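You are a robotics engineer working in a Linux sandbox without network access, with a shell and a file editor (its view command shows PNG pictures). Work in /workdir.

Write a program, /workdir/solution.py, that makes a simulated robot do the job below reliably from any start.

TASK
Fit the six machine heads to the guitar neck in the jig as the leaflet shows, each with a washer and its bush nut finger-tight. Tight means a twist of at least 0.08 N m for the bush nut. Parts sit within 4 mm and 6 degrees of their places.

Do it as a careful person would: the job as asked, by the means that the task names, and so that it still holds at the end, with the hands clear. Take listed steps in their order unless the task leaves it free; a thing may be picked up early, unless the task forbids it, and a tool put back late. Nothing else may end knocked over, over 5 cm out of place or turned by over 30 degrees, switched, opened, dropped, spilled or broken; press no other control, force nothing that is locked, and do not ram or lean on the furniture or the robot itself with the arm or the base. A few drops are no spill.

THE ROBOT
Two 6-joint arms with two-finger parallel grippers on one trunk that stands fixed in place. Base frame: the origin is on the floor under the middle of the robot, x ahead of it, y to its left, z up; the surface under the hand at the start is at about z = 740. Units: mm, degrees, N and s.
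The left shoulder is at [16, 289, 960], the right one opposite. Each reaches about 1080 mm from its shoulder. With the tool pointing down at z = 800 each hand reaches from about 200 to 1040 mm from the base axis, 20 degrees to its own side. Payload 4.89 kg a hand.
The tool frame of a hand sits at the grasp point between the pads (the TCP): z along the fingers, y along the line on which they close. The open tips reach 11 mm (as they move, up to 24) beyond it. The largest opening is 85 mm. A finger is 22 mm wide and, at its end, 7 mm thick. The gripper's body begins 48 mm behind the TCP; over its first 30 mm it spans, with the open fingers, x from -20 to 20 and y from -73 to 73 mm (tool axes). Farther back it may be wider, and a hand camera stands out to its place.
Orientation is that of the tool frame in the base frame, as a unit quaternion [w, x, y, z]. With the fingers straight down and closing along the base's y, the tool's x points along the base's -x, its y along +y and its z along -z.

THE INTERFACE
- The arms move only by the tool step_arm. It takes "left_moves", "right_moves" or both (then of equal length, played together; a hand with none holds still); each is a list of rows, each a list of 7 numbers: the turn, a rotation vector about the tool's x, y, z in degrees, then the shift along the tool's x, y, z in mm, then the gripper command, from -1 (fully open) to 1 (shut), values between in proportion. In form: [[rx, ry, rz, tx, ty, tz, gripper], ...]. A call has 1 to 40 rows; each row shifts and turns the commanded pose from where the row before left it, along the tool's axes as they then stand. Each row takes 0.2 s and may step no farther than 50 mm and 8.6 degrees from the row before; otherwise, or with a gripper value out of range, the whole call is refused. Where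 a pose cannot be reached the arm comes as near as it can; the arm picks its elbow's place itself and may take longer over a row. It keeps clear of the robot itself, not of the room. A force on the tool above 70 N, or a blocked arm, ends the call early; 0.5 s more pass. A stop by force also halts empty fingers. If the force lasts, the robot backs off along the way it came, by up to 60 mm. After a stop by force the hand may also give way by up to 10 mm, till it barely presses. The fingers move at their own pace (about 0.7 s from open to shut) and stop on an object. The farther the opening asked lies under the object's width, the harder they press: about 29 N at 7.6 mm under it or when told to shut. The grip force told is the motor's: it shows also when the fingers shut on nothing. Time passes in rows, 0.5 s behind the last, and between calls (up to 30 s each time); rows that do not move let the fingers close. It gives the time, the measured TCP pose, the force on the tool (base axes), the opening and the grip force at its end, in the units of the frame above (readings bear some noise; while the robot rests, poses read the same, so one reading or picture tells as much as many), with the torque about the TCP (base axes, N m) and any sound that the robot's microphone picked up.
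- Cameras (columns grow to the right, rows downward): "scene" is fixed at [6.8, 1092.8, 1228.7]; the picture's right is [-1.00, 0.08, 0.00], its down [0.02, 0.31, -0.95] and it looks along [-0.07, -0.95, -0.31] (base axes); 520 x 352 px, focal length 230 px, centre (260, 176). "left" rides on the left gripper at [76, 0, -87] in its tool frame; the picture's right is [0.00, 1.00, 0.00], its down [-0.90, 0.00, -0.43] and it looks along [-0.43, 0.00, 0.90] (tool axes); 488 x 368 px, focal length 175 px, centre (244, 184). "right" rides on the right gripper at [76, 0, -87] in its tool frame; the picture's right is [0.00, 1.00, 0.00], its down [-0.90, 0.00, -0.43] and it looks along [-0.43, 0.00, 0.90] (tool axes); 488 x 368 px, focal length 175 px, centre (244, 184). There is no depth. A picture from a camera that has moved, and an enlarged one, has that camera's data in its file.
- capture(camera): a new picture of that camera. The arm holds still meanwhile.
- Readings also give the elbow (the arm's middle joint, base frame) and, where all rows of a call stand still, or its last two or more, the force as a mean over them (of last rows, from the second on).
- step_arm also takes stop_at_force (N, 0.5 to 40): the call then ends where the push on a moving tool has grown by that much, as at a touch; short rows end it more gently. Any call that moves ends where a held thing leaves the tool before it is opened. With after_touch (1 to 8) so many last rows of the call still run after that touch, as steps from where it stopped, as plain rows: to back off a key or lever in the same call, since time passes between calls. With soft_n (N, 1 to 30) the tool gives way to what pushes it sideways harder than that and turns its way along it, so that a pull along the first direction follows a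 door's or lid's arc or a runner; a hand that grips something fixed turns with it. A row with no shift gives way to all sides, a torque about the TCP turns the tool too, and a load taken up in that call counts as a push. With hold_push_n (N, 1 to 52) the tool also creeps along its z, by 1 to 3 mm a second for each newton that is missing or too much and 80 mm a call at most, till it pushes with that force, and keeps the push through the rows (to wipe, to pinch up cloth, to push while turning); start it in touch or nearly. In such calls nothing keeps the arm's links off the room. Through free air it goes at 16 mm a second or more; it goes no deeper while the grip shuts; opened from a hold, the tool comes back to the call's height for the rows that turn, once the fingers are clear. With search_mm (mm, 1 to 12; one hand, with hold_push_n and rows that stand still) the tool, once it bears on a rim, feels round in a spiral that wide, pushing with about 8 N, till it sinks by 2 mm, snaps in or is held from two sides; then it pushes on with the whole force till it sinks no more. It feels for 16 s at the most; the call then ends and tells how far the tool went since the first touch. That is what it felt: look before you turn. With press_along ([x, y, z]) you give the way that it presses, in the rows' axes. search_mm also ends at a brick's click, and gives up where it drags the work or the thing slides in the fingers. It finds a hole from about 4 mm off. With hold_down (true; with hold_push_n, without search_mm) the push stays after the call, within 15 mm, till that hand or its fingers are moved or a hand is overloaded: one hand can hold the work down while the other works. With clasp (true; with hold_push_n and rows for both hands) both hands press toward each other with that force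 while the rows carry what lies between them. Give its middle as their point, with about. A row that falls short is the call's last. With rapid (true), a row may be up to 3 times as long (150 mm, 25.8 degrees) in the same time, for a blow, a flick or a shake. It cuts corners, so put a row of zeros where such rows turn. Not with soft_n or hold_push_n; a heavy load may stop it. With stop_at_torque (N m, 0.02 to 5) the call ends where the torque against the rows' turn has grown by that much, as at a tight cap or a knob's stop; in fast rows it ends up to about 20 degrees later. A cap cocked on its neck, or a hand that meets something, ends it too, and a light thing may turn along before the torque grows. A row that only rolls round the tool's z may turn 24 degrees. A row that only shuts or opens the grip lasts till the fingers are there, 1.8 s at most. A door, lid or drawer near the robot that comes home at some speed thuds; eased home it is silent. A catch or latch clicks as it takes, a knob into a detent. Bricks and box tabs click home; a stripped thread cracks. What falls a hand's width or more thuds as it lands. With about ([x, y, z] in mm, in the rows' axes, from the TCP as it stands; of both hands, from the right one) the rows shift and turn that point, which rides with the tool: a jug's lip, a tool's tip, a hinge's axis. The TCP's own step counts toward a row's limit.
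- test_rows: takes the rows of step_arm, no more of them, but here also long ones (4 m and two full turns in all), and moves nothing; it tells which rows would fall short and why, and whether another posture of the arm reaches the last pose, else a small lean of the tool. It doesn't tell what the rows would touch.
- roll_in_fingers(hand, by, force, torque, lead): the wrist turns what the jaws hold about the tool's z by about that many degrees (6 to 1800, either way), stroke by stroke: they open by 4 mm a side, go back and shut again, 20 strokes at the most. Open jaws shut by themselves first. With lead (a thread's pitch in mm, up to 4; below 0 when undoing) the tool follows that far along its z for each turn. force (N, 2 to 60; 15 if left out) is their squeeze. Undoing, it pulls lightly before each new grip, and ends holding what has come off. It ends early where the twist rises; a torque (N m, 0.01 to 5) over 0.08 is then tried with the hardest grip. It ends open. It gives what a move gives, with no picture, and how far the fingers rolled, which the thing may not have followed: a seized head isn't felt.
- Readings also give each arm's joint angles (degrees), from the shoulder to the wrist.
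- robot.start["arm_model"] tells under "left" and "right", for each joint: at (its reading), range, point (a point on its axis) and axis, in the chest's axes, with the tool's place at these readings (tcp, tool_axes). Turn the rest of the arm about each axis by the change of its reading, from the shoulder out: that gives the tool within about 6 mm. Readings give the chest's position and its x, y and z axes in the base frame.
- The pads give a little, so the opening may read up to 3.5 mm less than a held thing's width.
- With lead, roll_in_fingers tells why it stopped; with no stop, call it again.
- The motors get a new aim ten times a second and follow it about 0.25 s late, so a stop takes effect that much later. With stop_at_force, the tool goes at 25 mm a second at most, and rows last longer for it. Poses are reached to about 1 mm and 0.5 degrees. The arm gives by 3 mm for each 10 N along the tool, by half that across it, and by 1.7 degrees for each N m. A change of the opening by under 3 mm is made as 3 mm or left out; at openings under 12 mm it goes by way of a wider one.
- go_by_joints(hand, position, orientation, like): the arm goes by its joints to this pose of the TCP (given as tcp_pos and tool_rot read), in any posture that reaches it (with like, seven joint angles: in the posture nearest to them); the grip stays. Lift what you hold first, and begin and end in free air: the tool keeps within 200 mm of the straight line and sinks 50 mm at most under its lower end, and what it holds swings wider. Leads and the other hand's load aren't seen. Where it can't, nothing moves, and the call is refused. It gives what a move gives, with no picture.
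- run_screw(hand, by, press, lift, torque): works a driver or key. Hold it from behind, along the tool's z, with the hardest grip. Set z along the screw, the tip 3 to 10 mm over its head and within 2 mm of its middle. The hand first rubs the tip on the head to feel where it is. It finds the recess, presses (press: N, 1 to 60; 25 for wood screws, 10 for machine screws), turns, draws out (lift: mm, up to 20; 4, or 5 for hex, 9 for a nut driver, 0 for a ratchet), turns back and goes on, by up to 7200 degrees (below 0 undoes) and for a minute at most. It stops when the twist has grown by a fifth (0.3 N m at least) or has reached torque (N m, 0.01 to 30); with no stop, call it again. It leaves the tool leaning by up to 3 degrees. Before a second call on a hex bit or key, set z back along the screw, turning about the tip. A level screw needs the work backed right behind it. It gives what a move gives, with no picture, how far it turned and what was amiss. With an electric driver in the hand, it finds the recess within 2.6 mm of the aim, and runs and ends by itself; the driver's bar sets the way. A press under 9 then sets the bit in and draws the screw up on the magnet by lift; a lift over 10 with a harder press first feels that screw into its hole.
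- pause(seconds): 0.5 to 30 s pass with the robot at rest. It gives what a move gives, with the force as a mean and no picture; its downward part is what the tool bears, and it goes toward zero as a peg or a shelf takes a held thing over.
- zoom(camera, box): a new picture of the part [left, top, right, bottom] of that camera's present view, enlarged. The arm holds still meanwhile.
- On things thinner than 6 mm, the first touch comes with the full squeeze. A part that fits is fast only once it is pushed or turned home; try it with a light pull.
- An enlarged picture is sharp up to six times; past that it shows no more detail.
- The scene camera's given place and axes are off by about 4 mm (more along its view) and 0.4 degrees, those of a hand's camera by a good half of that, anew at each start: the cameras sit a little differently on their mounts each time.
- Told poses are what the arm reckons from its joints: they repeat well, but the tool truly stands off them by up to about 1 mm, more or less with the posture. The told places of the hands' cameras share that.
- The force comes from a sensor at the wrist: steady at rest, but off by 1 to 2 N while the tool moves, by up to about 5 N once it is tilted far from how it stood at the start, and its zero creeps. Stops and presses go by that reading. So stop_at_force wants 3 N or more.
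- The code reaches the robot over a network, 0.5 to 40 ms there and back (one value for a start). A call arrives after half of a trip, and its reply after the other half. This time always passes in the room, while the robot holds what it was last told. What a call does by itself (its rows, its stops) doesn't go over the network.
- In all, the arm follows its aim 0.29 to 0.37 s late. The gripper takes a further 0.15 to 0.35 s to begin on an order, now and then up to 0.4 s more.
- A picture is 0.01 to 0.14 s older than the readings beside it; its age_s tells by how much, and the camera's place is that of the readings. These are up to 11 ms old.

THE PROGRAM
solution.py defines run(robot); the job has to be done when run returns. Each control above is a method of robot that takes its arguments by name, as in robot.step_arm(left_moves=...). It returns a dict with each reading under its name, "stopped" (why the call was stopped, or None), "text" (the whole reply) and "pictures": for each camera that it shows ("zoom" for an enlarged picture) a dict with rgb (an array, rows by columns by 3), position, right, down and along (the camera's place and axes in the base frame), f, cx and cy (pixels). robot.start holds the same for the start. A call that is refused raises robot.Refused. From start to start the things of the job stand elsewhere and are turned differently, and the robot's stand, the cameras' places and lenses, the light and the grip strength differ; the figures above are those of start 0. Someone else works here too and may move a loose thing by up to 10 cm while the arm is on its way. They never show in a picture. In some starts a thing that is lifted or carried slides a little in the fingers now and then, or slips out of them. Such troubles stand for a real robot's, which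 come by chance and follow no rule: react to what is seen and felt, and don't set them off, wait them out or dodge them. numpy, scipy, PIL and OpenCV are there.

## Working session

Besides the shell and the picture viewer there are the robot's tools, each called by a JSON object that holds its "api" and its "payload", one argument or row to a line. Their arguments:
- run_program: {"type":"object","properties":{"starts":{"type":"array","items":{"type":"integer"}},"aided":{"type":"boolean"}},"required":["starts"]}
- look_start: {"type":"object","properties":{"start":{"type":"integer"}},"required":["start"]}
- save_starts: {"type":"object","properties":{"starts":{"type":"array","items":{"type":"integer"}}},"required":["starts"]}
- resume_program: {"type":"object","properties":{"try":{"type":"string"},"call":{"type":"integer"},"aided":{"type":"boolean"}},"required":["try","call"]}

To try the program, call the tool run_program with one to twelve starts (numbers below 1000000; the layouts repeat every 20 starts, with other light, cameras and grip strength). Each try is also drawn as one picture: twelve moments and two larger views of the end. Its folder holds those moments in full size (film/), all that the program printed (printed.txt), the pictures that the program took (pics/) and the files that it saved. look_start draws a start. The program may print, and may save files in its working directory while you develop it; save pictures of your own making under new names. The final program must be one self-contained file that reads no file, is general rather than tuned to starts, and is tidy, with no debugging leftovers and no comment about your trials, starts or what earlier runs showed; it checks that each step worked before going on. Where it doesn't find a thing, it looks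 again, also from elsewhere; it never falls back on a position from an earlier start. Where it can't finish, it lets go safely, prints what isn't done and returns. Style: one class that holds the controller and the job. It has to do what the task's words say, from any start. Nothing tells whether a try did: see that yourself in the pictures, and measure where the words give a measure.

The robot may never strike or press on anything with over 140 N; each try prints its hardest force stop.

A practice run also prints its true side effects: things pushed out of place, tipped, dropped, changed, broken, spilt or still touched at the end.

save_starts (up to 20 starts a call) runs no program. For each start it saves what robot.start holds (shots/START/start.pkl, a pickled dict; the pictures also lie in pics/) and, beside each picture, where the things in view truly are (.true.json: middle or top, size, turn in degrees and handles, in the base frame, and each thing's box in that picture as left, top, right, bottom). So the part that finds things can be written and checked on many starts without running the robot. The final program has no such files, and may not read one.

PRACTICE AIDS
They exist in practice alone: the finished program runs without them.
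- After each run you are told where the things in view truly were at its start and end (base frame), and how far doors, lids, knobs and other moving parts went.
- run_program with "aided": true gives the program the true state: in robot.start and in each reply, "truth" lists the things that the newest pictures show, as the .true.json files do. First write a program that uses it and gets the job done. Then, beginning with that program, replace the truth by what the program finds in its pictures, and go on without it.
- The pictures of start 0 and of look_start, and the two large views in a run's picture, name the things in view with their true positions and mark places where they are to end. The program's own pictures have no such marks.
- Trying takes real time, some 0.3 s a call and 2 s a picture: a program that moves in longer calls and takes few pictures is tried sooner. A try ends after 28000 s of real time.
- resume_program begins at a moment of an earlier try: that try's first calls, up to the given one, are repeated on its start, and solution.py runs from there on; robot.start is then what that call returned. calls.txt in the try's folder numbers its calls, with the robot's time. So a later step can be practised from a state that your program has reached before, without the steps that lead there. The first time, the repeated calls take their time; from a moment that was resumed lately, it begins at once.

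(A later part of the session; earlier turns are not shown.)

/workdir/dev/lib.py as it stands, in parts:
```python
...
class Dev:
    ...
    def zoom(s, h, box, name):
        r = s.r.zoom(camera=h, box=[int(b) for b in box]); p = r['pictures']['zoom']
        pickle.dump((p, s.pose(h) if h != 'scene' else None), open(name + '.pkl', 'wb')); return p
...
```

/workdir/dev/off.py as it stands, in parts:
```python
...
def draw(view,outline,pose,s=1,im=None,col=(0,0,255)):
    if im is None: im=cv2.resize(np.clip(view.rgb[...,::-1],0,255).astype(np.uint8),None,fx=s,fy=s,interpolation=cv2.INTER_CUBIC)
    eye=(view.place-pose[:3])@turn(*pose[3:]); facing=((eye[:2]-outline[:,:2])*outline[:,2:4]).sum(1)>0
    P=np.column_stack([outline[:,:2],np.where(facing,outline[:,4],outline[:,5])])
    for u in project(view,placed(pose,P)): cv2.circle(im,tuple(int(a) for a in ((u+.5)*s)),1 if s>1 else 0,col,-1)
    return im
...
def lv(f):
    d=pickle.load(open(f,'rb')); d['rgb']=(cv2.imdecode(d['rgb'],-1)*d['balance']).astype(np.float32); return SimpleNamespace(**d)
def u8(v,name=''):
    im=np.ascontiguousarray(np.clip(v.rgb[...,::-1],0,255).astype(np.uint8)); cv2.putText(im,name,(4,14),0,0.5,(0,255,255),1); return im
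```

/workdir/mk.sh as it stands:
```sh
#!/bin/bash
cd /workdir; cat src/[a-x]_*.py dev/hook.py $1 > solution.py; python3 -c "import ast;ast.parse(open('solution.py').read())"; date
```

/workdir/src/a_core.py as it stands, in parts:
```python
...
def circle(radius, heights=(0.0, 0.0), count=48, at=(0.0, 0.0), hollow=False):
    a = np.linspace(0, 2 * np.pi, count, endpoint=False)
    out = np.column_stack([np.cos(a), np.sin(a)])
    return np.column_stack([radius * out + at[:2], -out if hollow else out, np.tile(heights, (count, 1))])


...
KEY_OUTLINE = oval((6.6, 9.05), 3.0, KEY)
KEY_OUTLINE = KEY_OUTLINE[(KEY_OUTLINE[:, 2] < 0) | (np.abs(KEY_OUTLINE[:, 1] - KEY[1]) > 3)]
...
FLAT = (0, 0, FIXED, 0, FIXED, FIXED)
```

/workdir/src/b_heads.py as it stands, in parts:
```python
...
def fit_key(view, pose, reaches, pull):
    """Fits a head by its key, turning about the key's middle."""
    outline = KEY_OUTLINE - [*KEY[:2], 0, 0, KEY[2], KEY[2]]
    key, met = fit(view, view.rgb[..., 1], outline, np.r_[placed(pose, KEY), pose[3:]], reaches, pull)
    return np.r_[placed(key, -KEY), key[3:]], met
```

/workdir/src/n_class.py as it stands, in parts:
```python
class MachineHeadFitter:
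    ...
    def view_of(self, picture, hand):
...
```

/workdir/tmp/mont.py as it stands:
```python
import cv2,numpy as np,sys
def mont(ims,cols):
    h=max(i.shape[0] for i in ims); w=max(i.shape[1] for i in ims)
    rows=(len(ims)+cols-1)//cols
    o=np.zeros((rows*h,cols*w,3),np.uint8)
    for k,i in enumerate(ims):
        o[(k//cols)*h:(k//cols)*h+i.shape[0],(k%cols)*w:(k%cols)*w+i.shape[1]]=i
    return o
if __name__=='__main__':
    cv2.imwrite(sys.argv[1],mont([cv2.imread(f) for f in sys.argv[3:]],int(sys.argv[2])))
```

```bash
cd /workdir; cat src/b_heads.py; cat src/n_class.py
```

```text
def creaminess(rgb):
    red, green, blue = np.moveaxis(rgb, -1, 0)
    return (red + green - 2 * blue) / (red + green + 2 * blue + 20)


def key_pattern(x, y):
    edge = (np.abs(x / 6.6) ** 3 + np.abs(y / 9.05) ** 3) ** (1 / 3)
    return np.where(edge < 1.7, edge < 1, np.nan)


def body_evidence(view, pose):
    """How much the picture differs from the bare bench where a head's shaft and body would be."""
    green = cv2.GaussianBlur(view.rgb[..., 1], (0, 0), 0.7)
    body = np.mgrid[-9:10:1.5, -11:12:1.5, 9:10].reshape(3, -1).T
    shaft = np.mgrid[-20:-10:1.5, 3:9.1:0.75, 7:8].reshape(3, -1).T
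    spreads = []
    for points in (body, shaft):
        values = sample(view, green, placed(pose, points))
        if np.isnan(values).mean() > 0.3:
            return 0.0
        spreads.append(np.nanstd(values) / np.nanmean(values))
    return float(np.sqrt(np.prod(spreads)))


def heads_in(view, middle, half, count):
    """Poses of the upright machine heads on the level surface round middle."""
    level = np.r_[middle[:2], middle[2] + KEY[2]]
    step = max(0.7, (view.place[2] - level[2]) / view.f)
    rgb, cells = plan(view, cv2.GaussianBlur(view.rgb, (0, 0), 0.8), level, half, step)
    cream = creaminess(rgb)
    likeness = np.clip(cream, 0, 0.07) * np.clip((0.24 - cream) / 0.1, 0, 1) * np.sqrt(np.maximum(rgb[..., 1], 0))
    found = []
    for score, key in best_matches(likeness, cells, key_pattern, (16, 16), range(0, 180, 15), count):
        if score < 0.5:
            break
        pose, met = fit_key(view, np.r_[key[:3] - turn(key[3]) @ KEY, key[3:]], (2.5, 1.5, 1.0), FLAT)
        other = np.r_[placed(pose, KEY * [2, 2, 0]), pose[3] + 180, 0, 0]
        pose = max(pose, other, key=lambda way: body_evidence(view, way))
        pose, met = fit_key(view, pose, (1.0,), FLAT)
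        NOTE("key", pose[:4], score, met, body_evidence(view, pose))
        if met > 0.8 and body_evidence(view, pose) > 0.06:
            found.append(pose)
    return found


def fit_key(view, pose, reaches, pull):
    """Fits a head by its key, turning about the key's middle."""
    outline = KEY_OUTLINE - [*KEY[:2], 0, 0, KEY[2], KEY[2]]
    key, met = fit(view, view.rgb[..., 1], outline, np.r_[placed(pose, KEY), pose[3:]], reaches, pull)
    return np.r_[placed(key, -KEY), key[3:]], met


class MachineHeadFitter:
    """The right hand does the work; the left one lends its camera while the neck goes down."""

    def __init__(self, robot):
        self.robot = robot
        self.reply = robot.start
        self.opening = {"left": OPENING, "right": OPENING}
        self.mount = {"left": np.zeros(6), "right": np.zeros(6)}
        self.balance = {"left": np.ones(3), "right": np.ones(3)}
        self.lens = {hand: (picture["f"], np.array(picture["rgb"].shape[1::-1], float))
                     for hand, picture in robot.start["pictures"].items()}
        self.jig = None
        self.loose_heads = []

    # Moving. Places are those of the fingertips; yaw 0 has the camera on the robot's side.

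    def tool(self, hand="right"):
        w, x, y, z = self.reply[hand + "_tool_rot"]
        axes = Rotation.from_quat([x, y, z, w]).as_matrix()
        return np.array(self.reply[hand + "_tcp_pos"]) + TIP * axes[:, 2], axes

    def yaw(self, hand="right"):
        axes = self.tool(hand)[1]
        return float(np.degrees(np.arctan2(-axes[0, 1], axes[1, 1])))

    def width(self, hand="right"):
        return self.reply[hand + "_gripper_width"]

    @staticmethod
    def heading(tip, hand="right"):
        """The yaw at which the wrist is in the middle of its range."""
        side = 1 if hand == "left" else -1
        x, y = tip[0] - 60, tip[1] - 420 * side
        return np.degrees(np.arctan2(y, x) + side * np.arcsin(min(1.0, 127 / np.hypot(x, y))))

    def reachable_yaw(self, tip, yaw):
        heading = self.heading(tip)
        return heading + np.clip(wrap(yaw - heading), -162, 162)

    def step(self, rows, hand="right", **options):
        """Plays rows of [turn, shift] with the present opening. True if nothing stopped them."""
        grip = 1 - 2 * self.opening[hand] / OPENING
        for i in range(0, len(rows), 40):
            moves = [[*map(float, row), grip] for row in rows[i:i + 40]]
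            self.reply = self.robot.step_arm(**{hand + "_moves": moves}, **options)
            if self.reply["stopped"]:
                return False
        return True

    def move(self, *stations, hand="right", pace=40.0, rest=2, **options):
        """Goes through stations (tip, yaw) with the fingers straight down."""
        tip, axes = self.tool(hand)
        yaw = self.heading(tip, hand) + wrap(self.yaw(hand) - self.heading(tip, hand))
        tcp, rows = tip - TIP * axes[:, 2], []
        for goal, goal_yaw in stations:
            goal = np.asarray(goal, float)
            goal_yaw = self.heading(goal, hand) + wrap(goal_yaw - self.heading(goal, hand))
            count = int(np.ceil(max(np.linalg.norm(goal - tip) / pace, abs(goal_yaw - yaw) / (pace / 5), 1e-3)))
            shares = (np.r_[np.arange(count) + 0.5, count] / count) if count > 1 else [1.0]
            for share in shares:
                next_axes = turn(yaw + share * (goal_yaw - yaw)) @ DOWN
                next_tcp = tip + share * (goal - tip) - TIP * next_axes[:, 2]
                rows.append([*Rotation.from_matrix(axes.T @ next_axes).as_rotvec(degrees=True),
                             *(axes.T @ (next_tcp - tcp))])
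                tcp, axes = next_tcp, next_axes
            tip, yaw = goal, goal_yaw
        return self.step(rows + [[0] * 6] * rest, hand, **options)

    def travel(self, tip, yaw, over, hand="right", **options):
        """Goes up to the height over, across, and down to tip."""
        here = self.tool(hand)[0]
        stations = [(np.r_[here[:2], over], self.yaw(hand))] if here[2] < over - 2 else []
        if tip[2] < over - 2:
            stations.append((np.r_[tip[:2], over], yaw))
        return self.move(*stations, (tip, yaw), hand=hand, **options)

    def shift(self, by, pace=20.0, rest=0, **options):
        """A straight move, given in the base frame, that leaves the hand's turn alone."""
        count = max(1, int(np.ceil(np.linalg.norm(by) / pace)))
        row = [0, 0, 0, *(self.tool()[1].T @ np.asarray(by, float) / count)]
        return self.step([row] * count + [[0] * 6] * rest, **options)

    def align(self, point, goal, within=0.25, tries=5):
        """Nudges the hand until a point that rides with it (tool axes, from the tips) is at goal."""
        for _ in range(tries):
            tip, axes = self.tool()
            miss = goal - tip - axes @ point
            NOTE("align", miss)
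            if np.linalg.norm(miss[:2]) < within and abs(miss[2]) < 1.0:
                return
            self.shift(miss * (1.0 if np.linalg.norm(miss) > 1.5 else 0.7))

    def press(self, depth, force, pace=1.5):
        """Goes down until the push has grown by force. True if it did so within depth."""
        return not self.shift([0, 0, -depth], pace, stop_at_force=force)

    def grip(self, opening):
        self.opening["right"] = opening
        self.step([[0] * 6])

    def in_hand(self, point):
        tip, axes = self.tool()
        return axes.T @ (point - tip)

    # Seeing.

    def view_of(self, picture, hand):
        u, _, vt = np.linalg.svd(np.column_stack([picture[name] for name in ("right", "down", "along")]))
        axes = u @ vt
        place = np.array(self.reply[hand + "_tcp_pos"]) + axes @ CAMERA_AXES.T @ CAMERA_PLACE
        view = SimpleNamespace(rgb=(picture["rgb"] * self.balance[hand]).astype(np.float32), f=picture["f"],
                               centre=np.array([picture["cx"], picture["cy"]]) - 0.5,
                               told_place=place, told_axes=axes)
        return remounted(view, self.mount[hand])

    def look(self, point=None, span=None, hand="right"):
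        """A picture from a hand's camera, enlarged to about span mm round point if that is given."""
        if point is None:
            self.reply = self.robot.capture(camera=hand)
            return self.view_of(self.reply["pictures"][hand], hand)
        tip, axes = self.tool(hand)
        f, size = self.lens[hand]
        q = (axes.T @ (point[:3] - tip) + [0, 0, TIP] - CAMERA_PLACE) @ CAMERA_AXES - self.mount[hand][:3]
        half = size / 2 * np.clip(span * f / q[2] / size[0], 1 / 6, 1)
        middle = np.clip(f * q[:2] / q[2] + size / 2, half, size - half)
        self.reply = self.robot.zoom(camera=hand, box=[int(round(a)) for a in (*(middle - half), *(middle + half))])
        return self.view_of(self.reply["pictures"]["zoom"], hand)

    def look_down(self, point, height, span, yaw=0.0, hand="right", over=None):
        """Brings the camera straight over point, with the fingertips at height, and looks."""
        tip = np.r_[point[:2], height] + turn(yaw) @ [CAMERA_PLACE[0], 0, 0]
        self.travel(tip, yaw, self.clear if over is None else over, hand)
        return self.look(point, span, hand)

    # The jig.

    def find_jig(self):
        """Finds the nests from high up and takes the bench's grey as the camera's neutral."""
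        self.move(((430, 520, 990), 0), hand="left", rest=0)
        for spot in ((640, 20), (640, -250), (560, 200)):
            self.move(((*spot, 1010), 0))
            view = self.look()
            blue, cells = plan(view, blueness(view.rgb), (spot[0] - 20, spot[1], BENCH + JIG_HEIGHT), (220, 350), 2.0)
            score, jig = best_matches(blue, cells, nests_pattern, (65, 80), range(-20, 21, 5))[0]
            NOTE("jig", score, jig)
            if score > 0.48:
                bench = plan(view, view.rgb, placed(jig, (-115, -250, -JIG_HEIGHT)), (45, 200), 3.0)[0]
                grey = np.nanmedian(bench.reshape(-1, 3), axis=0)
                self.balance["right"] = grey.mean() / grey
                self.jig = fit(view, blueness(view.rgb), NESTS, jig, (4, 3, 2), FLAT)[0]
                return
        raise RuntimeError("the jig was not found")

    def trace_nests(self, view, outline=NESTS):
        blue = blueness(cv2.GaussianBlur(view.rgb, (0, 0), 0.6))
        flat, cells = plan(view, blue, self.jig[:3] + [0, 0, 1], (75, 90), 1.0)
        guess = best_matches(flat, cells, nests_pattern, (60, 75), [self.jig[3]])[0][1]
        pose, met = fit(view, blue, outline, guess, (4, 4, 3, 2, 1), (0, 0, 0, 0, 3, 3))
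        NOTE("nests", pose, met)
        return trace(view, blue, outline, pose, 0.8), pose, met

    def calibrate(self):
        """Feels the jig's height, then gets the camera's mount and the jig's pose from several sides."""
        self.opening["right"] = 14.0
        self.travel(placed(self.jig, (0, -130, 8)), 0, self.clear)
        if not self.press(16, 4):
            raise RuntimeError("the jig's top was not felt")
        self.jig[2] = self.tool()[0][2]
        self.opening["right"] = OPENING
        shots = []
        for yaw, offset, height in ((0, (-45, -40), 45), (0, (0, 55), 60), (70, (0, 0), 45),
                                    (170, (0, 45), 60), (170, (35, -40), 45)):
            spot = placed(self.jig, (*offset, 0))
            tip = np.r_[spot[:2], self.jig[2] + height] + turn(yaw) @ [CAMERA_PLACE[0], 0, 0]
            self.travel(tip, yaw, self.jig[2] + 45, rest=3)
            view = self.look(self.jig, 175)
            edges, _, met = self.trace_nests(view)
            if met > 0.6:
                shots.append((view, edges))
        if len(shots) < 4:
            raise RuntimeError("the nests were not seen well enough")

        def residual(x):
            return np.concatenate([gaps(remounted(view, x[:6]), edges, x[6:]) for view, edges in shots])

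        x = solve(residual, np.r_[np.zeros(6), self.jig], [0.2] * 3 + [3] * 3 + list(FLAT), (30, 10, 3, 1, 0.5, 0.4))
        NOTE("mount", x, np.median(np.abs(residual(x))))
        if np.median(np.abs(residual(x))) > 0.4:
            raise RuntimeError("the views of the nests disagree")
        self.mount["right"], self.jig = x[:6], x[6:]

    @property
    def bench(self):
        return self.jig[2] - JIG_HEIGHT

    @property
    def clear(self):
        """A height at which empty fingertips pass over everything in the work area."""
        return self.jig[2] + 52

    def nest(self, index):
        """A head's pose in its nest: the key points outward."""
        return np.r_[placed(self.jig, GRID[index]), self.jig[3] + (180 if GRID[index, 0] > 0 else 0), 0, 0]

    # Step 2 of the leaflet: the machine heads.

    def survey_heads(self, wanted):
        """Looks along the bench until so many loose heads are seen."""
        self.opening["right"] = OPENING
        self.loose_heads = []
        for x, y in ((-130, -260), (-130, -520), (-90, 60), (40, -260)):
            spot = placed(self.jig, (x, y, -JIG_HEIGHT))
            view = self.look_down(spot, spot[2] + 150, 520)
            for head in heads_in(view, spot, (190, 270), 14):
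                in_nests = np.all(np.abs(head[:2] - self.jig[:2]) < (32, 50))
                if not in_nests and all(np.linalg.norm(head[:2] - other[:2]) > 20 for other in self.loose_heads):
                    self.loose_heads.append(head)
            if len(self.loose_heads) >= wanted:
                return

    def pick_head(self, head):
        """Takes a head by its post, key toward the camera. Its pose as gripped, or None."""
        self.opening["right"] = 24.0
        for _ in range(3):
            yaw = self.reachable_yaw(head, head[3])
            self.travel(head[:3] + [0, 0, HEAD_HEIGHT + 14], yaw, self.clear)
            view = self.look(placed(head, KEY / 2), 105)
            seen = heads_in(view, placed(head, KEY * [1, 1, 0]), (35, 35), 2)
            if not seen:
                return None
            before, head = head, min(seen, key=lambda pose: np.linalg.norm(pose[:2] - head[:2]))
            if np.linalg.norm(head[:2] - before[:2]) < 6 and abs(wrap(head[3] - before[3])) < 15:
                break
        else:
            return None
        above = self.tool()[0][2]
        self.move((np.r_[head[:2], above - 8], yaw), (head[:3] + [0, 0, 18], yaw), pace=12, rest=0)
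        self.align(np.zeros(3), head[:3] + [0, 0, 18], within=0.8)
        self.grip(0.0)
        NOTE("gripped head", head, self.width(), self.reply["right_ft_force"])
        if not 2.0 < self.width() < 7.5:
            self.grip(24.0)
            return None
        tip, axes = self.tool()
        head[:3] -= axes[:, 1] * (axes[:, 1] @ (head[:3] - tip))
        return head

    def seat_head(self, head, index):
        nest = self.nest(index)
        foot, twist = self.in_hand(head[:3]), wrap(head[3] - self.yaw())
        self.travel(nest[:3] + [0, 0, foot[2] + 7], nest[3] - twist, self.jig[2] + HEAD_HEIGHT + 8 + foot[2])
        NOTE("carried", self.reply["stopped"], self.width())
        tip, axes = self.tool()
        guess = np.r_[tip + axes @ foot, self.yaw() + twist, 0, 0]
        view = self.look(placed(guess, KEY / 2 + [0, 0, 6]), 75)
        head, met = fit_key(view, guess, (3, 1.5, 0.8), FLAT)
        NOTE("in hand", head - guess, met)
        foot = self.in_hand(head[:3])
        foot[1] = 0.0
        key = placed(head, KEY) - (tip + axes @ foot)
        twist = wrap(np.degrees(np.arctan2(key[1], key[0]) - np.arctan2(KEY[1], KEY[0])) - self.yaw())
        NOTE("foot", foot, "twist", twist, wrap(head[3] - self.yaw()))
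        self.move((nest[:3] + [0, 0, 4] - axes @ foot, nest[3] - twist), rest=0)
        self.align(foot, nest[:3] + [0, 0, 4])
        self.press(8, 9, 1.0)
        tip, axes = self.tool()
        NOTE("seated", tip + axes @ foot - nest[:3], wrap(self.yaw() + twist - nest[3]), self.reply["right_ft_force"])
        self.grip(20.0)
        self.shift([0, 0, self.clear - tip[2]], rest=2)
        view = self.look(placed(nest, KEY / 2 + [0, 0, 6]), 90)
        seen, met = fit_key(view, nest, (3, 1.5, 0.8), FLAT)
        NOTE("check", seen - nest, met)
        return True

    def fit_heads(self):
        empty = list(range(6))
        for _ in range(14):
            if not empty:
                return
            if not self.loose_heads:
                self.survey_heads(len(empty))
                if not self.loose_heads:
                    break
            head = self.pick_head(self.loose_heads.pop(0))
            if head is None:
                continue
            yaw = self.heading(head) + wrap(self.yaw() - self.heading(head))
            index = min(empty, key=lambda i: abs(self.nest(i)[3] - yaw))
            if self.seat_head(head, index):
                empty.remove(index)
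        if empty:
            raise RuntimeError(f"{len(empty)} machine heads are not in their nests")
```

```bash
cd /workdir; cat dev/hook.py; cat dev/m1.py; cat dev/off.py; cat dev/sheet.py; ls runs
```

```text
import pickle, time, sys
np.set_printoptions(precision=2, suppress=True, linewidth=200)
_J = [None]
def NOTE(*a):
    j = _J[0]
    print('[%s #%s]' % ((j.reply['time'], j.calls) if j else ('', '')), *[round(float(x), 3) if isinstance(x, (float, np.floating)) else x for x in a])

class Spy:
    def __init__(s, r, job): s._r = r; s._j = job
    def __getattr__(s, n):
        a = getattr(s._r, n)
        if n in ('start', 'Refused'): return a
        def f(**k):
            out = a(**k); s._j.calls += 1
            if out.get('stopped') and 'as much as was asked' not in out['stopped']: print('   STOP', n, out['stopped'])
            extra = [l for l in out['text'].split('\n') if not l.startswith(('time', 'left_', 'right_', 'chest', 'right joints', 'left joints', 'stopped'))]
            if extra and n not in ('zoom', 'capture'): print('   TEXT', n, ' | '.join(extra))
            return out
        return f

class Dev(MachineHeadFitter):
    def __init__(s, robot, state=None):
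        s.calls = 0
        if 'right' not in robot.start.get('pictures', {}):
            robot.start['pictures'] = {h: dict(f=175.1, rgb=np.zeros((368, 488, 3))) for h in ('left', 'right')}
        super().__init__(Spy(robot, s)); _J[0] = s
        if state: s.__dict__.update(pickle.load(open(state, 'rb')))
    def view_of(s, picture, hand):
        v = super().view_of(picture, hand)
        who = sys._getframe(2).f_code.co_name
        if who == 'look_down': who = sys._getframe(3).f_code.co_name
        d = dict(vars(v)); d['rgb'] = cv2.imencode('.png', picture['rgb'])[1]; d['balance'] = s.balance[hand]; d['tool'] = s.tool('right'); d['jig'] = s.jig
        pickle.dump(d, open('v%03d_%s.pkl' % (s.calls, who), 'wb'))
        return v
    def save(s, name):
        NOTE('STATE', name)
        pickle.dump({k: v for k, v in s.__dict__.items() if k not in ('robot', 'reply')}, open('state_%s.pkl' % name, 'wb'))
def run(robot):
    j = Dev(robot)
    j.find_jig(); j.calibrate(); j.save('cal'); j.fit_heads(); j.save('heads')
import sys,pickle,json,glob,os
sys.path.insert(0,'/workdir/tmp')
from mont import mont
for _f in sorted(glob.glob('/workdir/src/[a-m]_*.py')): exec(open(_f).read())
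np.set_printoptions(precision=3,suppress=True,linewidth=200)
def mkview(p,tcp=None,mount=np.zeros(6),gain=1):
    U,_,Vt=np.linalg.svd(np.column_stack([p['right'],p['down'],p['along']])); A=U@Vt
    place=np.array(p['position'],float) if tcp is None else np.array(tcp)+A@CAMERA_AXES.T@CAMERA_PLACE
    return remounted(SimpleNamespace(rgb=(p['rgb']*gain).astype(np.float32),f=p['f'],centre=np.array([p['cx'],p['cy']])-0.5,told_place=place,told_axes=A),mount)
def loadv(f,mount=np.zeros(6)):
    p,t=pickle.load(open(f,'rb')); return mkview(p,t[0],mount)
def draw(view,outline,pose,s=1,im=None,col=(0,0,255)):
    if im is None: im=cv2.resize(np.clip(view.rgb[...,::-1],0,255).astype(np.uint8),None,fx=s,fy=s,interpolation=cv2.INTER_CUBIC)
    eye=(view.place-pose[:3])@turn(*pose[3:]); facing=((eye[:2]-outline[:,:2])*outline[:,2:4]).sum(1)>0
    P=np.column_stack([outline[:,:2],np.where(facing,outline[:,4],outline[:,5])])
    for u in project(view,placed(pose,P)): cv2.circle(im,tuple(int(a) for a in ((u+.5)*s)),1 if s>1 else 0,col,-1)
    return im
def NOTE(*a): pass
def lv(f):
    d=pickle.load(open(f,'rb')); d['rgb']=(cv2.imdecode(d['rgb'],-1)*d['balance']).astype(np.float32); return SimpleNamespace(**d)
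def u8(v,name=''):
    im=np.ascontiguousarray(np.clip(v.rgb[...,::-1],0,255).astype(np.uint8)); cv2.putText(im,name,(4,14),0,0.5,(0,255,255),1); return im
exec(open('/workdir/dev/off.py').read())
out,cols,sc=sys.argv[1],int(sys.argv[2]),float(sys.argv[3])
ims=[]
for f in sys.argv[4:]:
    v=lv(f); v.rgb=cv2.resize(v.rgb,None,fx=sc,fy=sc,interpolation=cv2.INTER_AREA); ims.append(u8(v,f.split('/')[-2][:3]+' '+os.path.basename(f)[:-4]))
cv2.imwrite(out,mont(ims,cols))
002_start0
003_start0
004_start0
005_start0
006_start0
007_start0
007_start9
```

```bash
cd /workdir; python3 - <<'E'
s=open('src/n_class.py').read()
s=s.replace('''            self.reply = self.robot.capture(camera=hand)
            return self.view_of(self.reply["pictures"][hand], hand)''','''            return self.view_of(self.robot.capture(camera=hand)["pictures"][hand], hand)''')
s=s.replace('''        self.reply = self.robot.zoom(camera=hand, box=[int(round(a)) for a in (*(middle - half), *(middle + half))])
        return self.view_of(self.reply["pictures"]["zoom"], hand)''','''        box = [int(round(a)) for a in (*(middle - half), *(middle + half))]
        return self.view_of(self.robot.zoom(camera=hand, box=box)["pictures"]["zoom"], hand)''')
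open('src/n_class.py','w').write(s)
E
./mk.sh dev/m1.py
```

```text
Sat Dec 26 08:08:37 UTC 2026
```

{"api": "run_program", "payload": {
  "starts": [0,9],
  "aided": true
}}

```text
start 0: the program crashed; ended at 218 s after 130 calls; force stops 0; side effects: none; picture: runs/008_start0/film.png
truly, at the start (base frame, mm): guitar neck middle [692.0, -105.0, 779.0], turned -92.0 degrees; machine head middle [386.0, -199.0, 759.0], turned 177.0 degrees; washer middle [392.0, 129.0, 757.0], turned -90.0 degrees; machine head middle [440.0, -165.0, 759.0], turned 153.0 degrees; washer middle [392.0, 87.0, 757.0], turned -90.0 degrees; machine head middle [397.0, -285.0, 759.0], turned -164.0 degrees; washer middle [392.0, 45.0, 757.0], turned -90.0 degrees; machine head middle [409.0, -471.0, 759.0], turned -40.0 degrees; washer middle [392.0, 3.0, 757.0], turned -90.0 degrees; machine head middle [415.0, -347.0, 759.0], turned 95.0 degrees; washer middle [392.0, -39.0, 757.0], turned -90.0 degrees; machine head middle [434.0, -399.0, 759.0], turned 82.0 degrees; washer middle [392.0, -81.0, 757.0], turned -90.0 degrees; bush nut middle [426.0, 129.0, 753.0], turned -90.0 degrees; bush nut middle [426.0, 87.0, 753.0], turned -90.0 degrees; bush nut middle [426.0, 45.0, 753.0], turned -90.0 degrees
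truly, at the end (base frame, mm): guitar neck middle [692.0, -105.0, 779.0], turned -92.0 degrees; machine head middle [508.0, 58.0, 771.0], turned 90.0 degrees; washer middle [392.0, 129.0, 757.0], turned -90.0 degrees; machine head middle [440.0, -165.0, 759.0], turned 153.0 degrees; washer middle [392.0, 87.0, 757.0], turned -90.0 degrees; machine head middle [586.0, 98.0, 771.0], turned -90.0 degrees; washer middle [392.0, 45.0, 757.0], turned -90.0 degrees; machine head middle [586.0, 55.0, 771.0], turned -90.0 degrees; washer middle [392.0, 3.0, 757.0], turned -90.0 degrees; machine head middle [508.0, 101.0, 771.0], turned 90.0 degrees; washer middle [392.0, -39.0, 757.0], turned -90.0 degrees; machine head middle [508.0, 15.0, 771.0], turned 90.0 degrees; washer middle [392.0, -81.0, 757.0], turned -90.0 degrees; bush nut middle [426.0, 129.0, 753.0], turned -90.0 degrees; bush nut middle [426.0, 87.0, 753.0], turned -90.0 degrees; bush nut middle [426.0, 45.0, 753.0], turned -90.0 degrees
3    57.31] 0.544 0.222 0.074
[209.4 #126] key [ 355.06 -350.39  740.3   347.74] 0.527 0.349 0.356
[209.4 #126] key [ 327.24 -577.04  740.3    98.78] 0.507 0.222 0.287
[214.2 #128] key [522.66  10.33 740.3    2.24] 0.777 0.905 0.268
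[214.2 #128] key [522.02  53.12 740.3   -2.5 ] 0.734 0.825 0.304
[214.2 #128] key [534.57  79.6  740.3  102.95] 0.697 0.397 0.296
[214.2 #128] key [608.25  32.54 740.3  337.1 ] 0.647 0.302 0.253
[214.2 #128] key [593.47 161.2  740.3  133.65] 0.621 0.317 0.048
[214.2 #128] key [553.32  22.07 740.3   57.37] 0.607 0.349 0.06
[214.2 #128] key [629.18 -16.7  740.3  237.85] 0.571 0.365 0.093
[214.2 #128] key [502.81 131.28 740.3   81.79] 0.536 0.492 0.202
[214.2 #128] key [504.87 100.45 740.3  285.82] 0.534 0.317 0.238
[214.2 #128] key [656.58 262.9  740.3   75.23] 0.532 0.619 0.226
[214.2 #128] key [453.2  -59.99 740.3  284.09] 0.529 0.302 0.08
[214.2 #128] key [457.98 -40.73 740.3   88.93] 0.517 0.286 0.072
[217.9 #130] key [ 626.79 -446.26  740.3    11.81] 0.726 0.381 0.064
[217.9 #130] key [ 501.02 -211.41  740.3    91.9 ] 0.715 0.413 0.021
[217.9 #130] key [ 501.99 -311.81  740.3    90.33] 0.695 0.492 0.225
[217.9 #130] key [621.44  35.86 740.3  312.86] 0.681 0.222 0.127
[217.9 #130] key [521.04 -86.07 740.3  197.56] 0.662 0.333 0.053
[217.9 #130] key [ 518.63 -207.58  740.3   190.38] 0.658 0.175 0.049
[217.9 #130] key [531.45 -75.79 740.3  118.26] 0.628 0.413 0.031
[217.9 #130] key [ 539.23 -215.46  740.3   109.97] 0.617 0.27 0.049
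[217.9 #130] key [ 531.37 -131.21  740.3   327.65] 0.611 0.27 0.045
[217.9 #130] key [ 524.09 -108.06  740.3    81.82] 0.605 0.365 0.044
[217.9 #130] key [ 519.34 -172.92  740.3   206.1 ] 0.602 0.286 0.049
[217.9 #130] key [ 627.81 -167.25  740.3    47.29] 0.598 0.302 0.076
[217.9 #130] key [545.24  12.35 740.3  412.04] 0.596 0.206 0.127
[217.9 #130] key [ 771.92 -107.28  740.3   268.48] 0.59 0.222 0.281
Traceback (most recent call last):
  File "solution.py", line 588, in run
    j.find_jig(); j.calibrate(); j.save('cal'); j.fit_heads(); j.save('heads')
                                                ~~~~~~~~~~~^^
  File "solution.py", line 546, in fit_heads
    raise RuntimeError(f"{len(empty)} machine heads are not in their nests")
RuntimeError: 1 machine heads are not in their nests

start 9: the program crashed; ended at 167 s after 108 calls; force stops 0; side effects: none; picture: runs/008_start9/film.png
truly, at the start (base frame, mm): guitar neck middle [793.0, -120.0, 779.0], turned -94.0 degrees; machine head middle [508.0, -38.0, 759.0], turned 80.0 degrees; washer middle [493.0, 257.0, 757.0], turned -85.0 degrees; machine head middle [536.0, -199.0, 759.0], turned 107.0 degrees; washer middle [497.0, 215.0, 757.0], turned -85.0 degrees; machine head middle [497.0, -86.0, 759.0], turned 92.0 degrees; washer middle [500.0, 173.0, 757.0], turned -85.0 degrees; machine head middle [525.0, -306.0, 759.0], turned 116.0 degrees; washer middle [504.0, 132.0, 757.0], turned -85.0 degrees; machine head middle [491.0, -254.0, 759.0], turned 89.0 degrees; washer middle [507.0, 90.0, 757.0], turned -85.0 degrees; machine head middle [501.0, -403.0, 759.0], turned 44.0 degrees; washer middle [510.0, 48.0, 757.0], turned -85.0 degrees; bush nut middle [527.0, 260.0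, 753.0], turned -85.0 degrees; bush nut middle [531.0, 218.0, 753.0], turned -85.0 degrees; bush nut middle [534.0, 176.0, 753.0], turned -85.0 degrees
truly, at the end (base frame, mm): guitar neck middle [793.0, -120.0, 779.0], turned -94.0 degrees; machine head middle [608.0, 201.0, 771.0], turned 90.0 degrees; washer middle [493.0, 257.0, 757.0], turned -85.0 degrees; machine head middle [536.0, -199.0, 759.0], turned 107.0 degrees; washer middle [497.0, 215.0, 757.0], turned -85.0 degrees; machine head middle [608.0, 158.0, 771.0], turned 90.0 degrees; washer middle [500.0, 173.0, 757.0], turned -85.0 degrees; machine head middle [525.0, -306.0, 759.0], turned 116.0 degrees; washer middle [504.0, 132.0, 757.0], turned -85.0 degrees; machine head middle [607.0, 115.0, 771.0], turned 90.0 degrees; washer middle [507.0, 90.0, 757.0], turned -85.0 degrees; machine head middle [686.0, 198.0, 771.0], turned -90.0 degrees; washer middle [510.0, 48.0, 757.0], turned -85.0 degrees; bush nut middle [527.0, 260.0, 753.0], turned -85.0 degrees; bush nut middle [531.0, 218.0, 753.0], turned -85.0 degrees; bush nut middle [534.0, 176.0, 753.0], turned -85.0 degrees
6.88] 0.633 0.365 0.059
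[155.3 #100] key [ 603.87 -213.31  740.1    90.57] 0.619 0.54 0.191
[155.3 #100] key [ 571.04 -307.42  740.1    27.72] 0.619 0.222 0.072
[155.3 #100] key [536.96  95.24 740.1    7.88] 0.618 0.746 0.147
[155.3 #100] key [483.77  66.75 740.1  163.87] 0.617 0.635 0.089
[155.3 #100] key [563.43  30.43 740.1  320.54] 0.606 0.587 0.134
[155.3 #100] key [ 593.38 -172.49  740.1   269.55] 0.602 0.556 0.191
[155.3 #100] key [602.99 140.74 740.1  180.71] 0.597 0.444 0.324
[155.3 #100] key [637.2  188.92 740.1   94.7 ] 0.593 0.492 0.226
[158.2 #102] key [ 548.63 -196.68  740.1    16.85] 0.945 0.794 0.255
[158.2 #102] key [ 544.57 -171.51  740.1   116.27] 0.622 0.444 0.099
[160.6 #104] key [ 536.7  -301.99  740.1    25.26] 0.945 0.778 0.301
[160.6 #104] key [ 541.96 -276.    740.1   100.53] 0.552 0.286 0.234
[163.4 #106] key [ 548.74 -196.61  740.1    17.57] 0.882 1.0 0.235
[163.4 #106] key [ 536.85 -303.22  740.1    24.53] 0.847 1.0 0.254
[163.4 #106] key [718.75 -48.14 740.1   85.41] 0.782 0.286 0.097
[163.4 #106] key [624.36 117.32 740.1  351.81] 0.722 1.0 0.421
[163.4 #106] key [ 619.34 -101.66  740.1   313.53] 0.686 0.159 0.041
[163.4 #106] key [536.77  96.42 740.1    9.8 ] 0.64 0.778 0.152
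[163.4 #106] key [484.89  68.16 740.1  161.56] 0.636 0.778 0.094
[163.4 #106] key [ 511.18 -322.41  740.1   194.42] 0.629 0.333 0.055
[163.4 #106] key [ 604.71 -213.43  740.1    89.44] 0.611 0.524 0.191
[163.4 #106] key [640.84 -15.75 740.1    3.72] 0.601 0.413 0.064
[163.4 #106] key [568.25  34.28 740.1  331.9 ] 0.595 0.603 0.127
[163.4 #106] key [624.35 168.17 740.1   -0.73] 0.59 0.778 0.216
[163.4 #106] key [ 594.04 -172.54  740.1   270.18] 0.588 0.524 0.2
[163.4 #106] key [629.14 102.94 740.1  278.01] 0.586 0.651 0.209
[166.5 #108] key [ 548.53 -196.79  740.1    16.5 ] 0.948 0.794 0.259
[166.5 #108] key [ 544.92 -171.49  740.1   115.1 ] 0.616 0.429 0.097
Traceback (most recent call last):
  File "solution.py", line 588, in run
    j.find_jig(); j.calibrate(); j.save('cal'); j.fit_heads(); j.save('heads')
                                                ~~~~~~~~~~~^^
  File "solution.py", line 546, in fit_heads
    raise RuntimeError(f"{len(empty)} machine heads are not in their nests")
RuntimeError: 2 machine heads are not in their nests
```

```bash
cd /workdir; grep -v "\] key" runs/008_start0/printed.txt | head -150; ls runs/008_start0
```

```text
[6.3 #3] jig 0.776 [548.  60. 752.   0.   0.   0.]
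[14.6 #7] nests [548.58  59.44 752.49   0.28   0.12   0.  ] 0.99
[16.6 #9] nests [548.89  59.19 752.69   0.25  -0.06   0.06] 0.997
[19.9 #11] nests [545.14  58.99 752.51   0.25  -0.07   0.03] 0.891
[24.0 #13] nests [545.52  54.07 752.91   0.25  -0.01   0.13] 0.997
[26.1 #15] nests [545.05  54.04 752.64   0.25  -0.29  -0.17] 0.984
[26.1 #15] mount [ -2.71  -2.06  -0.47  -0.19  -0.1    0.22 547.18  56.54 752.3    0.02  -0.    -0.  ] 0.068
[26.1 #15] STATE cal
[51.9 #28] align [-1.48 -0.09  0.2 ]
[52.7 #29] align [-0.08  0.31  0.  ]
[53.9 #30] gripped head [ 393.95 -272.82  740.3   107.31   -0.      0.  ] 5.5 [-0.1, 0.6, 0.3]
[58.1 #31] carried None 5.5
[58.1 #32] in hand [ 0.55  0.03  0.   -0.66 -0.    0.  ] 0.762
[58.1 #32] foot [ 0.19  0.   18.  ] twist 2.218 2.108
[59.0 #33] align [-1.18 -0.24 -0.1 ]
[59.8 #34] align [ 0.12  0.86 -0.3 ]
[60.6 #35] align [ 0.12 -0.34  1.  ]
[61.4 #36] align [ 0.02 -0.14  0.1 ]
[63.9 #37] seated [0.98 0.24 0.  ] 0.255 [1.6, 0.9, 0.9]
[66.5 #40] check [ 0.44  0.23  0.    0.22 -0.    0.  ] 0.778
[83.2 #46] align [-1.03 -0.44  0.6 ]
[84.0 #47] align [ 0.07 -0.64 -0.2 ]
[85.4 #48] gripped head [ 427.57 -347.89  740.3     4.92   -0.      0.  ] 5.5 [0.0, 0.3, 0.4]
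[89.8 #49] carried None 5.5
[89.8 #50] in hand [ 0.12 -0.22  0.    0.42 -0.    0.  ] 0.762
[89.8 #50] foot [ 0.1  0.  18.2] twist 2.202 1.792
[90.7 #51] align [-0.36  0.7  -0.2 ]
[91.5 #52] align [ 0.24 -0.3   0.2 ]
[92.3 #53] align [ 0.14 -0.4   0.3 ]
[93.1 #54] align [ 0.24  0.8  -0.  ]
[93.9 #55] align [ 0.44 -0.1   0.3 ]
[96.7 #57] seated [0.76 0.3  3.3 ] -0.22 [-0.1, 0.8, 1.1]
[99.3 #60] check [ 1.01 -0.29  0.   -0.33 -0.   -0.  ] 0.794
[119.6 #71] align [ 0.28 -0.12  0.8 ]
[121.0 #72] gripped head [ 388.61 -186.96  740.3    87.02   -0.      0.  ] 5.5 [0.2, 0.7, -0.1]
[125.2 #73] carried None 5.5
[125.2 #74] in hand [-0.46 -0.31  0.   -0.42 -0.    0.  ] 0.762
[125.2 #74] foot [ 0.54  0.   17.2 ] twist 1.154 0.568
[126.1 #75] align [ 0.71 -0.07  0.4 ]
[126.9 #76] align [-0.39 -0.17 -0.9 ]
[127.7 #77] align [-0.29 -0.07  0.4 ]
[128.5 #78] align [-0.39 -0.07  0.3 ]
[129.3 #79] align [ 0.91  0.73 -0.5 ]
[132.0 #81] seated [-0.91  0.67  0.2 ] 0.222 [0.2, 0.5, 0.7]
[134.6 #84] check [-0.41  0.1   0.   -0.35 -0.    0.  ] 0.778
[145.9 #89] align [-0.58 -0.75 -0.  ]
[146.7 #90] align [-0.08  0.15 -0.  ]
[148.2 #91] gripped head [ 446.27 -402.62  740.3   351.85   -0.      0.  ] 5.5 [0.5, 0.6, 0.2]
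[152.4 #92] carried None 5.5
[152.4 #93] in hand [-0.34 -0.35  0.   -0.53 -0.    0.  ] 0.762
[152.4 #93] foot [ 0.54  0.   17.9 ] twist 0.109 -0.542
[153.2 #94] align [-1.04  0.93  0.  ]
[154.0 #95] align [-0.04 -0.37  0.  ]
[154.8 #96] align [-0.04 -0.37  0.  ]
[155.7 #97] align [-0.04  0.73  0.  ]
[156.5 #98] align [ 0.06 -0.07  0.3 ]
[158.9 #99] seated [-0.56  0.27  0.1 ] -0.251 [0.9, 0.8, 1.1]
[161.5 #102] check [-0.32 -0.05  0.   -0.61 -0.    0.  ] 0.778
[182.7 #113] align [-0.11 -0.02  0.1 ]
[183.9 #114] gripped head [ 399.41 -480.16  740.3   230.34   -0.      0.  ] 5.5 [0.5, 0.7, 0.6]
[194.4 #116] carried None 5.5
[194.4 #117] in hand [ 0.48  0.25  0.   -0.5  -0.    0.  ] 0.762
[194.4 #117] foot [ 0.51  0.   17.8 ] twist -2.613 -3.034
[195.2 #118] align [-0.04  0.16 -0.2 ]
[197.7 #119] seated [ 0.89 -0.14  0.2 ] 0.007 [1.0, 0.5, 0.9]
[200.3 #122] check [ 0.27 -0.42  0.    0.09 -0.    0.  ] 0.81
Traceback (most recent call last):
  File "solution.py", line 588, in run
    j.find_jig(); j.calibrate(); j.save('cal'); j.fit_heads(); j.save('heads')
                                                ~~~~~~~~~~~^^
  File "solution.py", line 546, in fit_heads
    raise RuntimeError(f"{len(empty)} machine heads are not in their nests")
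RuntimeError: 1 machine heads are not in their nests
calls.txt
film
film.png
pics
printed.txt
solution.py
state_cal.pkl
v003_find_jig.pkl
v007_calibrate.pkl
v009_calibrate.pkl
v011_calibrate.pkl
v013_calibrate.pkl
v015_calibrate.pkl
v017_survey_heads.pkl
v019_survey_heads.pkl
v021_survey_heads.pkl
v023_survey_heads.pkl
v025_pick_head.pkl
v027_pick_head.pkl
v032_seat_head.pkl
v040_seat_head.pkl
v043_pick_head.pkl
v045_pick_head.pkl
v050_seat_head.pkl
v060_seat_head.pkl
v062_survey_heads.pkl
v064_survey_heads.pkl
v066_survey_heads.pkl
v068_survey_heads.pkl
v070_pick_head.pkl
v074_seat_head.pkl
v084_seat_head.pkl
v086_pick_head.pkl
v088_pick_head.pkl
v093_seat_head.pkl
v102_seat_head.pkl
v104_survey_heads.pkl
v106_survey_heads.pkl
v108_survey_heads.pkl
v110_survey_heads.pkl
v112_pick_head.pkl
v117_seat_head.pkl
v122_seat_head.pkl
v124_survey_heads.pkl
v126_survey_heads.pkl
v128_survey_heads.pkl
v130_survey_heads.pkl
```

View /workdir/runs/008_start0/film.png

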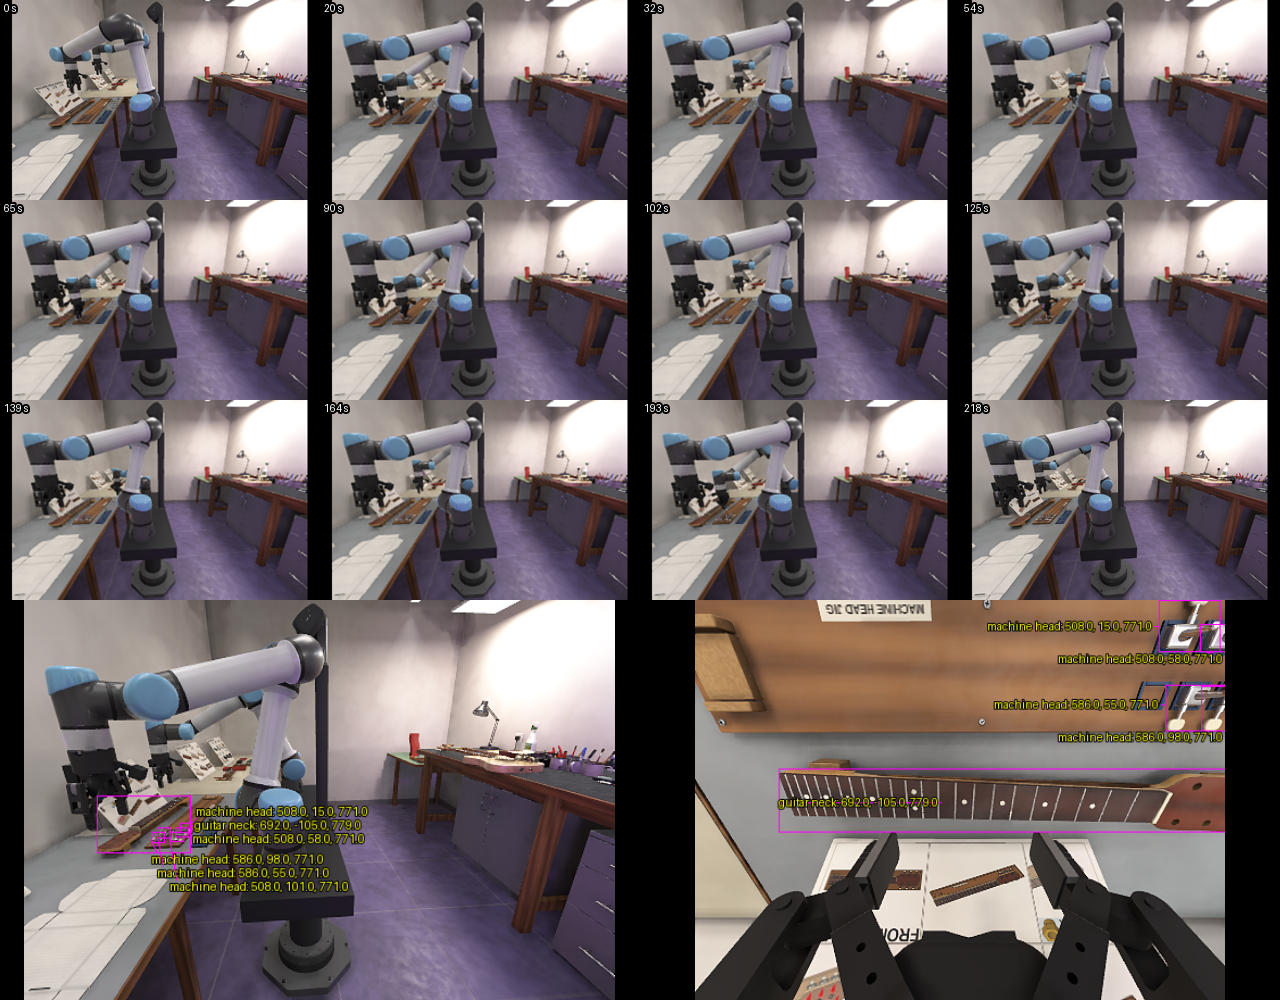

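```bash
cd /workdir; cat > tmp/a.py <<'E'
exec(open('/workdir/dev/off.py').read())
ims=[]
for f,pose in (('008_start0/v027_pick_head',[393.95,-272.82,740.3,107.31,0,0]),('008_start0/v045_pick_head',[427.57,-347.89,740.3,4.92,0,0]),('008_start0/v050_seat_head',None),('008_start0/v060_seat_head',[521.18,13.54,752.3,0,0,0]),('008_start9/v108_pick_head',[548.5,-196.8,740.1,16.5,0,0]),('008_start0/v122_seat_head',[573.2,56.5,752.3,180,0,0])):
    v=lv('runs/'+f+'.pkl')
    im=u8(v,f)
    if pose is not None:
        p,m=fit_key(v,np.array(pose,float),(3,1.5,.8),FLAT); print(p,m)
        im=cv2.resize(im,None,fx=1.3,fy=1.3); im=draw(v,KEY_OUTLINE,p,1.3,im); im=draw(v,circle(2,(38,38)),p,1.3,im)
    else: im=cv2.resize(im,None,fx=1.3,fy=1.3)
    print(im.shape)
    ims.append(im)
cv2.imwrite('tmp/a.png',mont(ims,2))
E
python3 tmp/a.py
```

```text
[ 394.494 -272.797  740.3    106.309   -0.       0.   ] 0.8095238095238095
(478, 634, 3)
[ 427.567 -347.865  740.3      4.974   -0.       0.   ] 0.7936507936507936
(478, 634, 3)
(478, 634, 3)
[521.18  13.54 752.3    0.     0.     0.  ] 0.0
(478, 634, 3)
[ 548.51  -196.761  740.1     16.573   -0.       0.   ] 0.7777777777777778
(478, 634, 3)
[573.449  56.121 752.3   180.128  -0.      0.   ] 0.8095238095238095
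(478, 634, 3)
```

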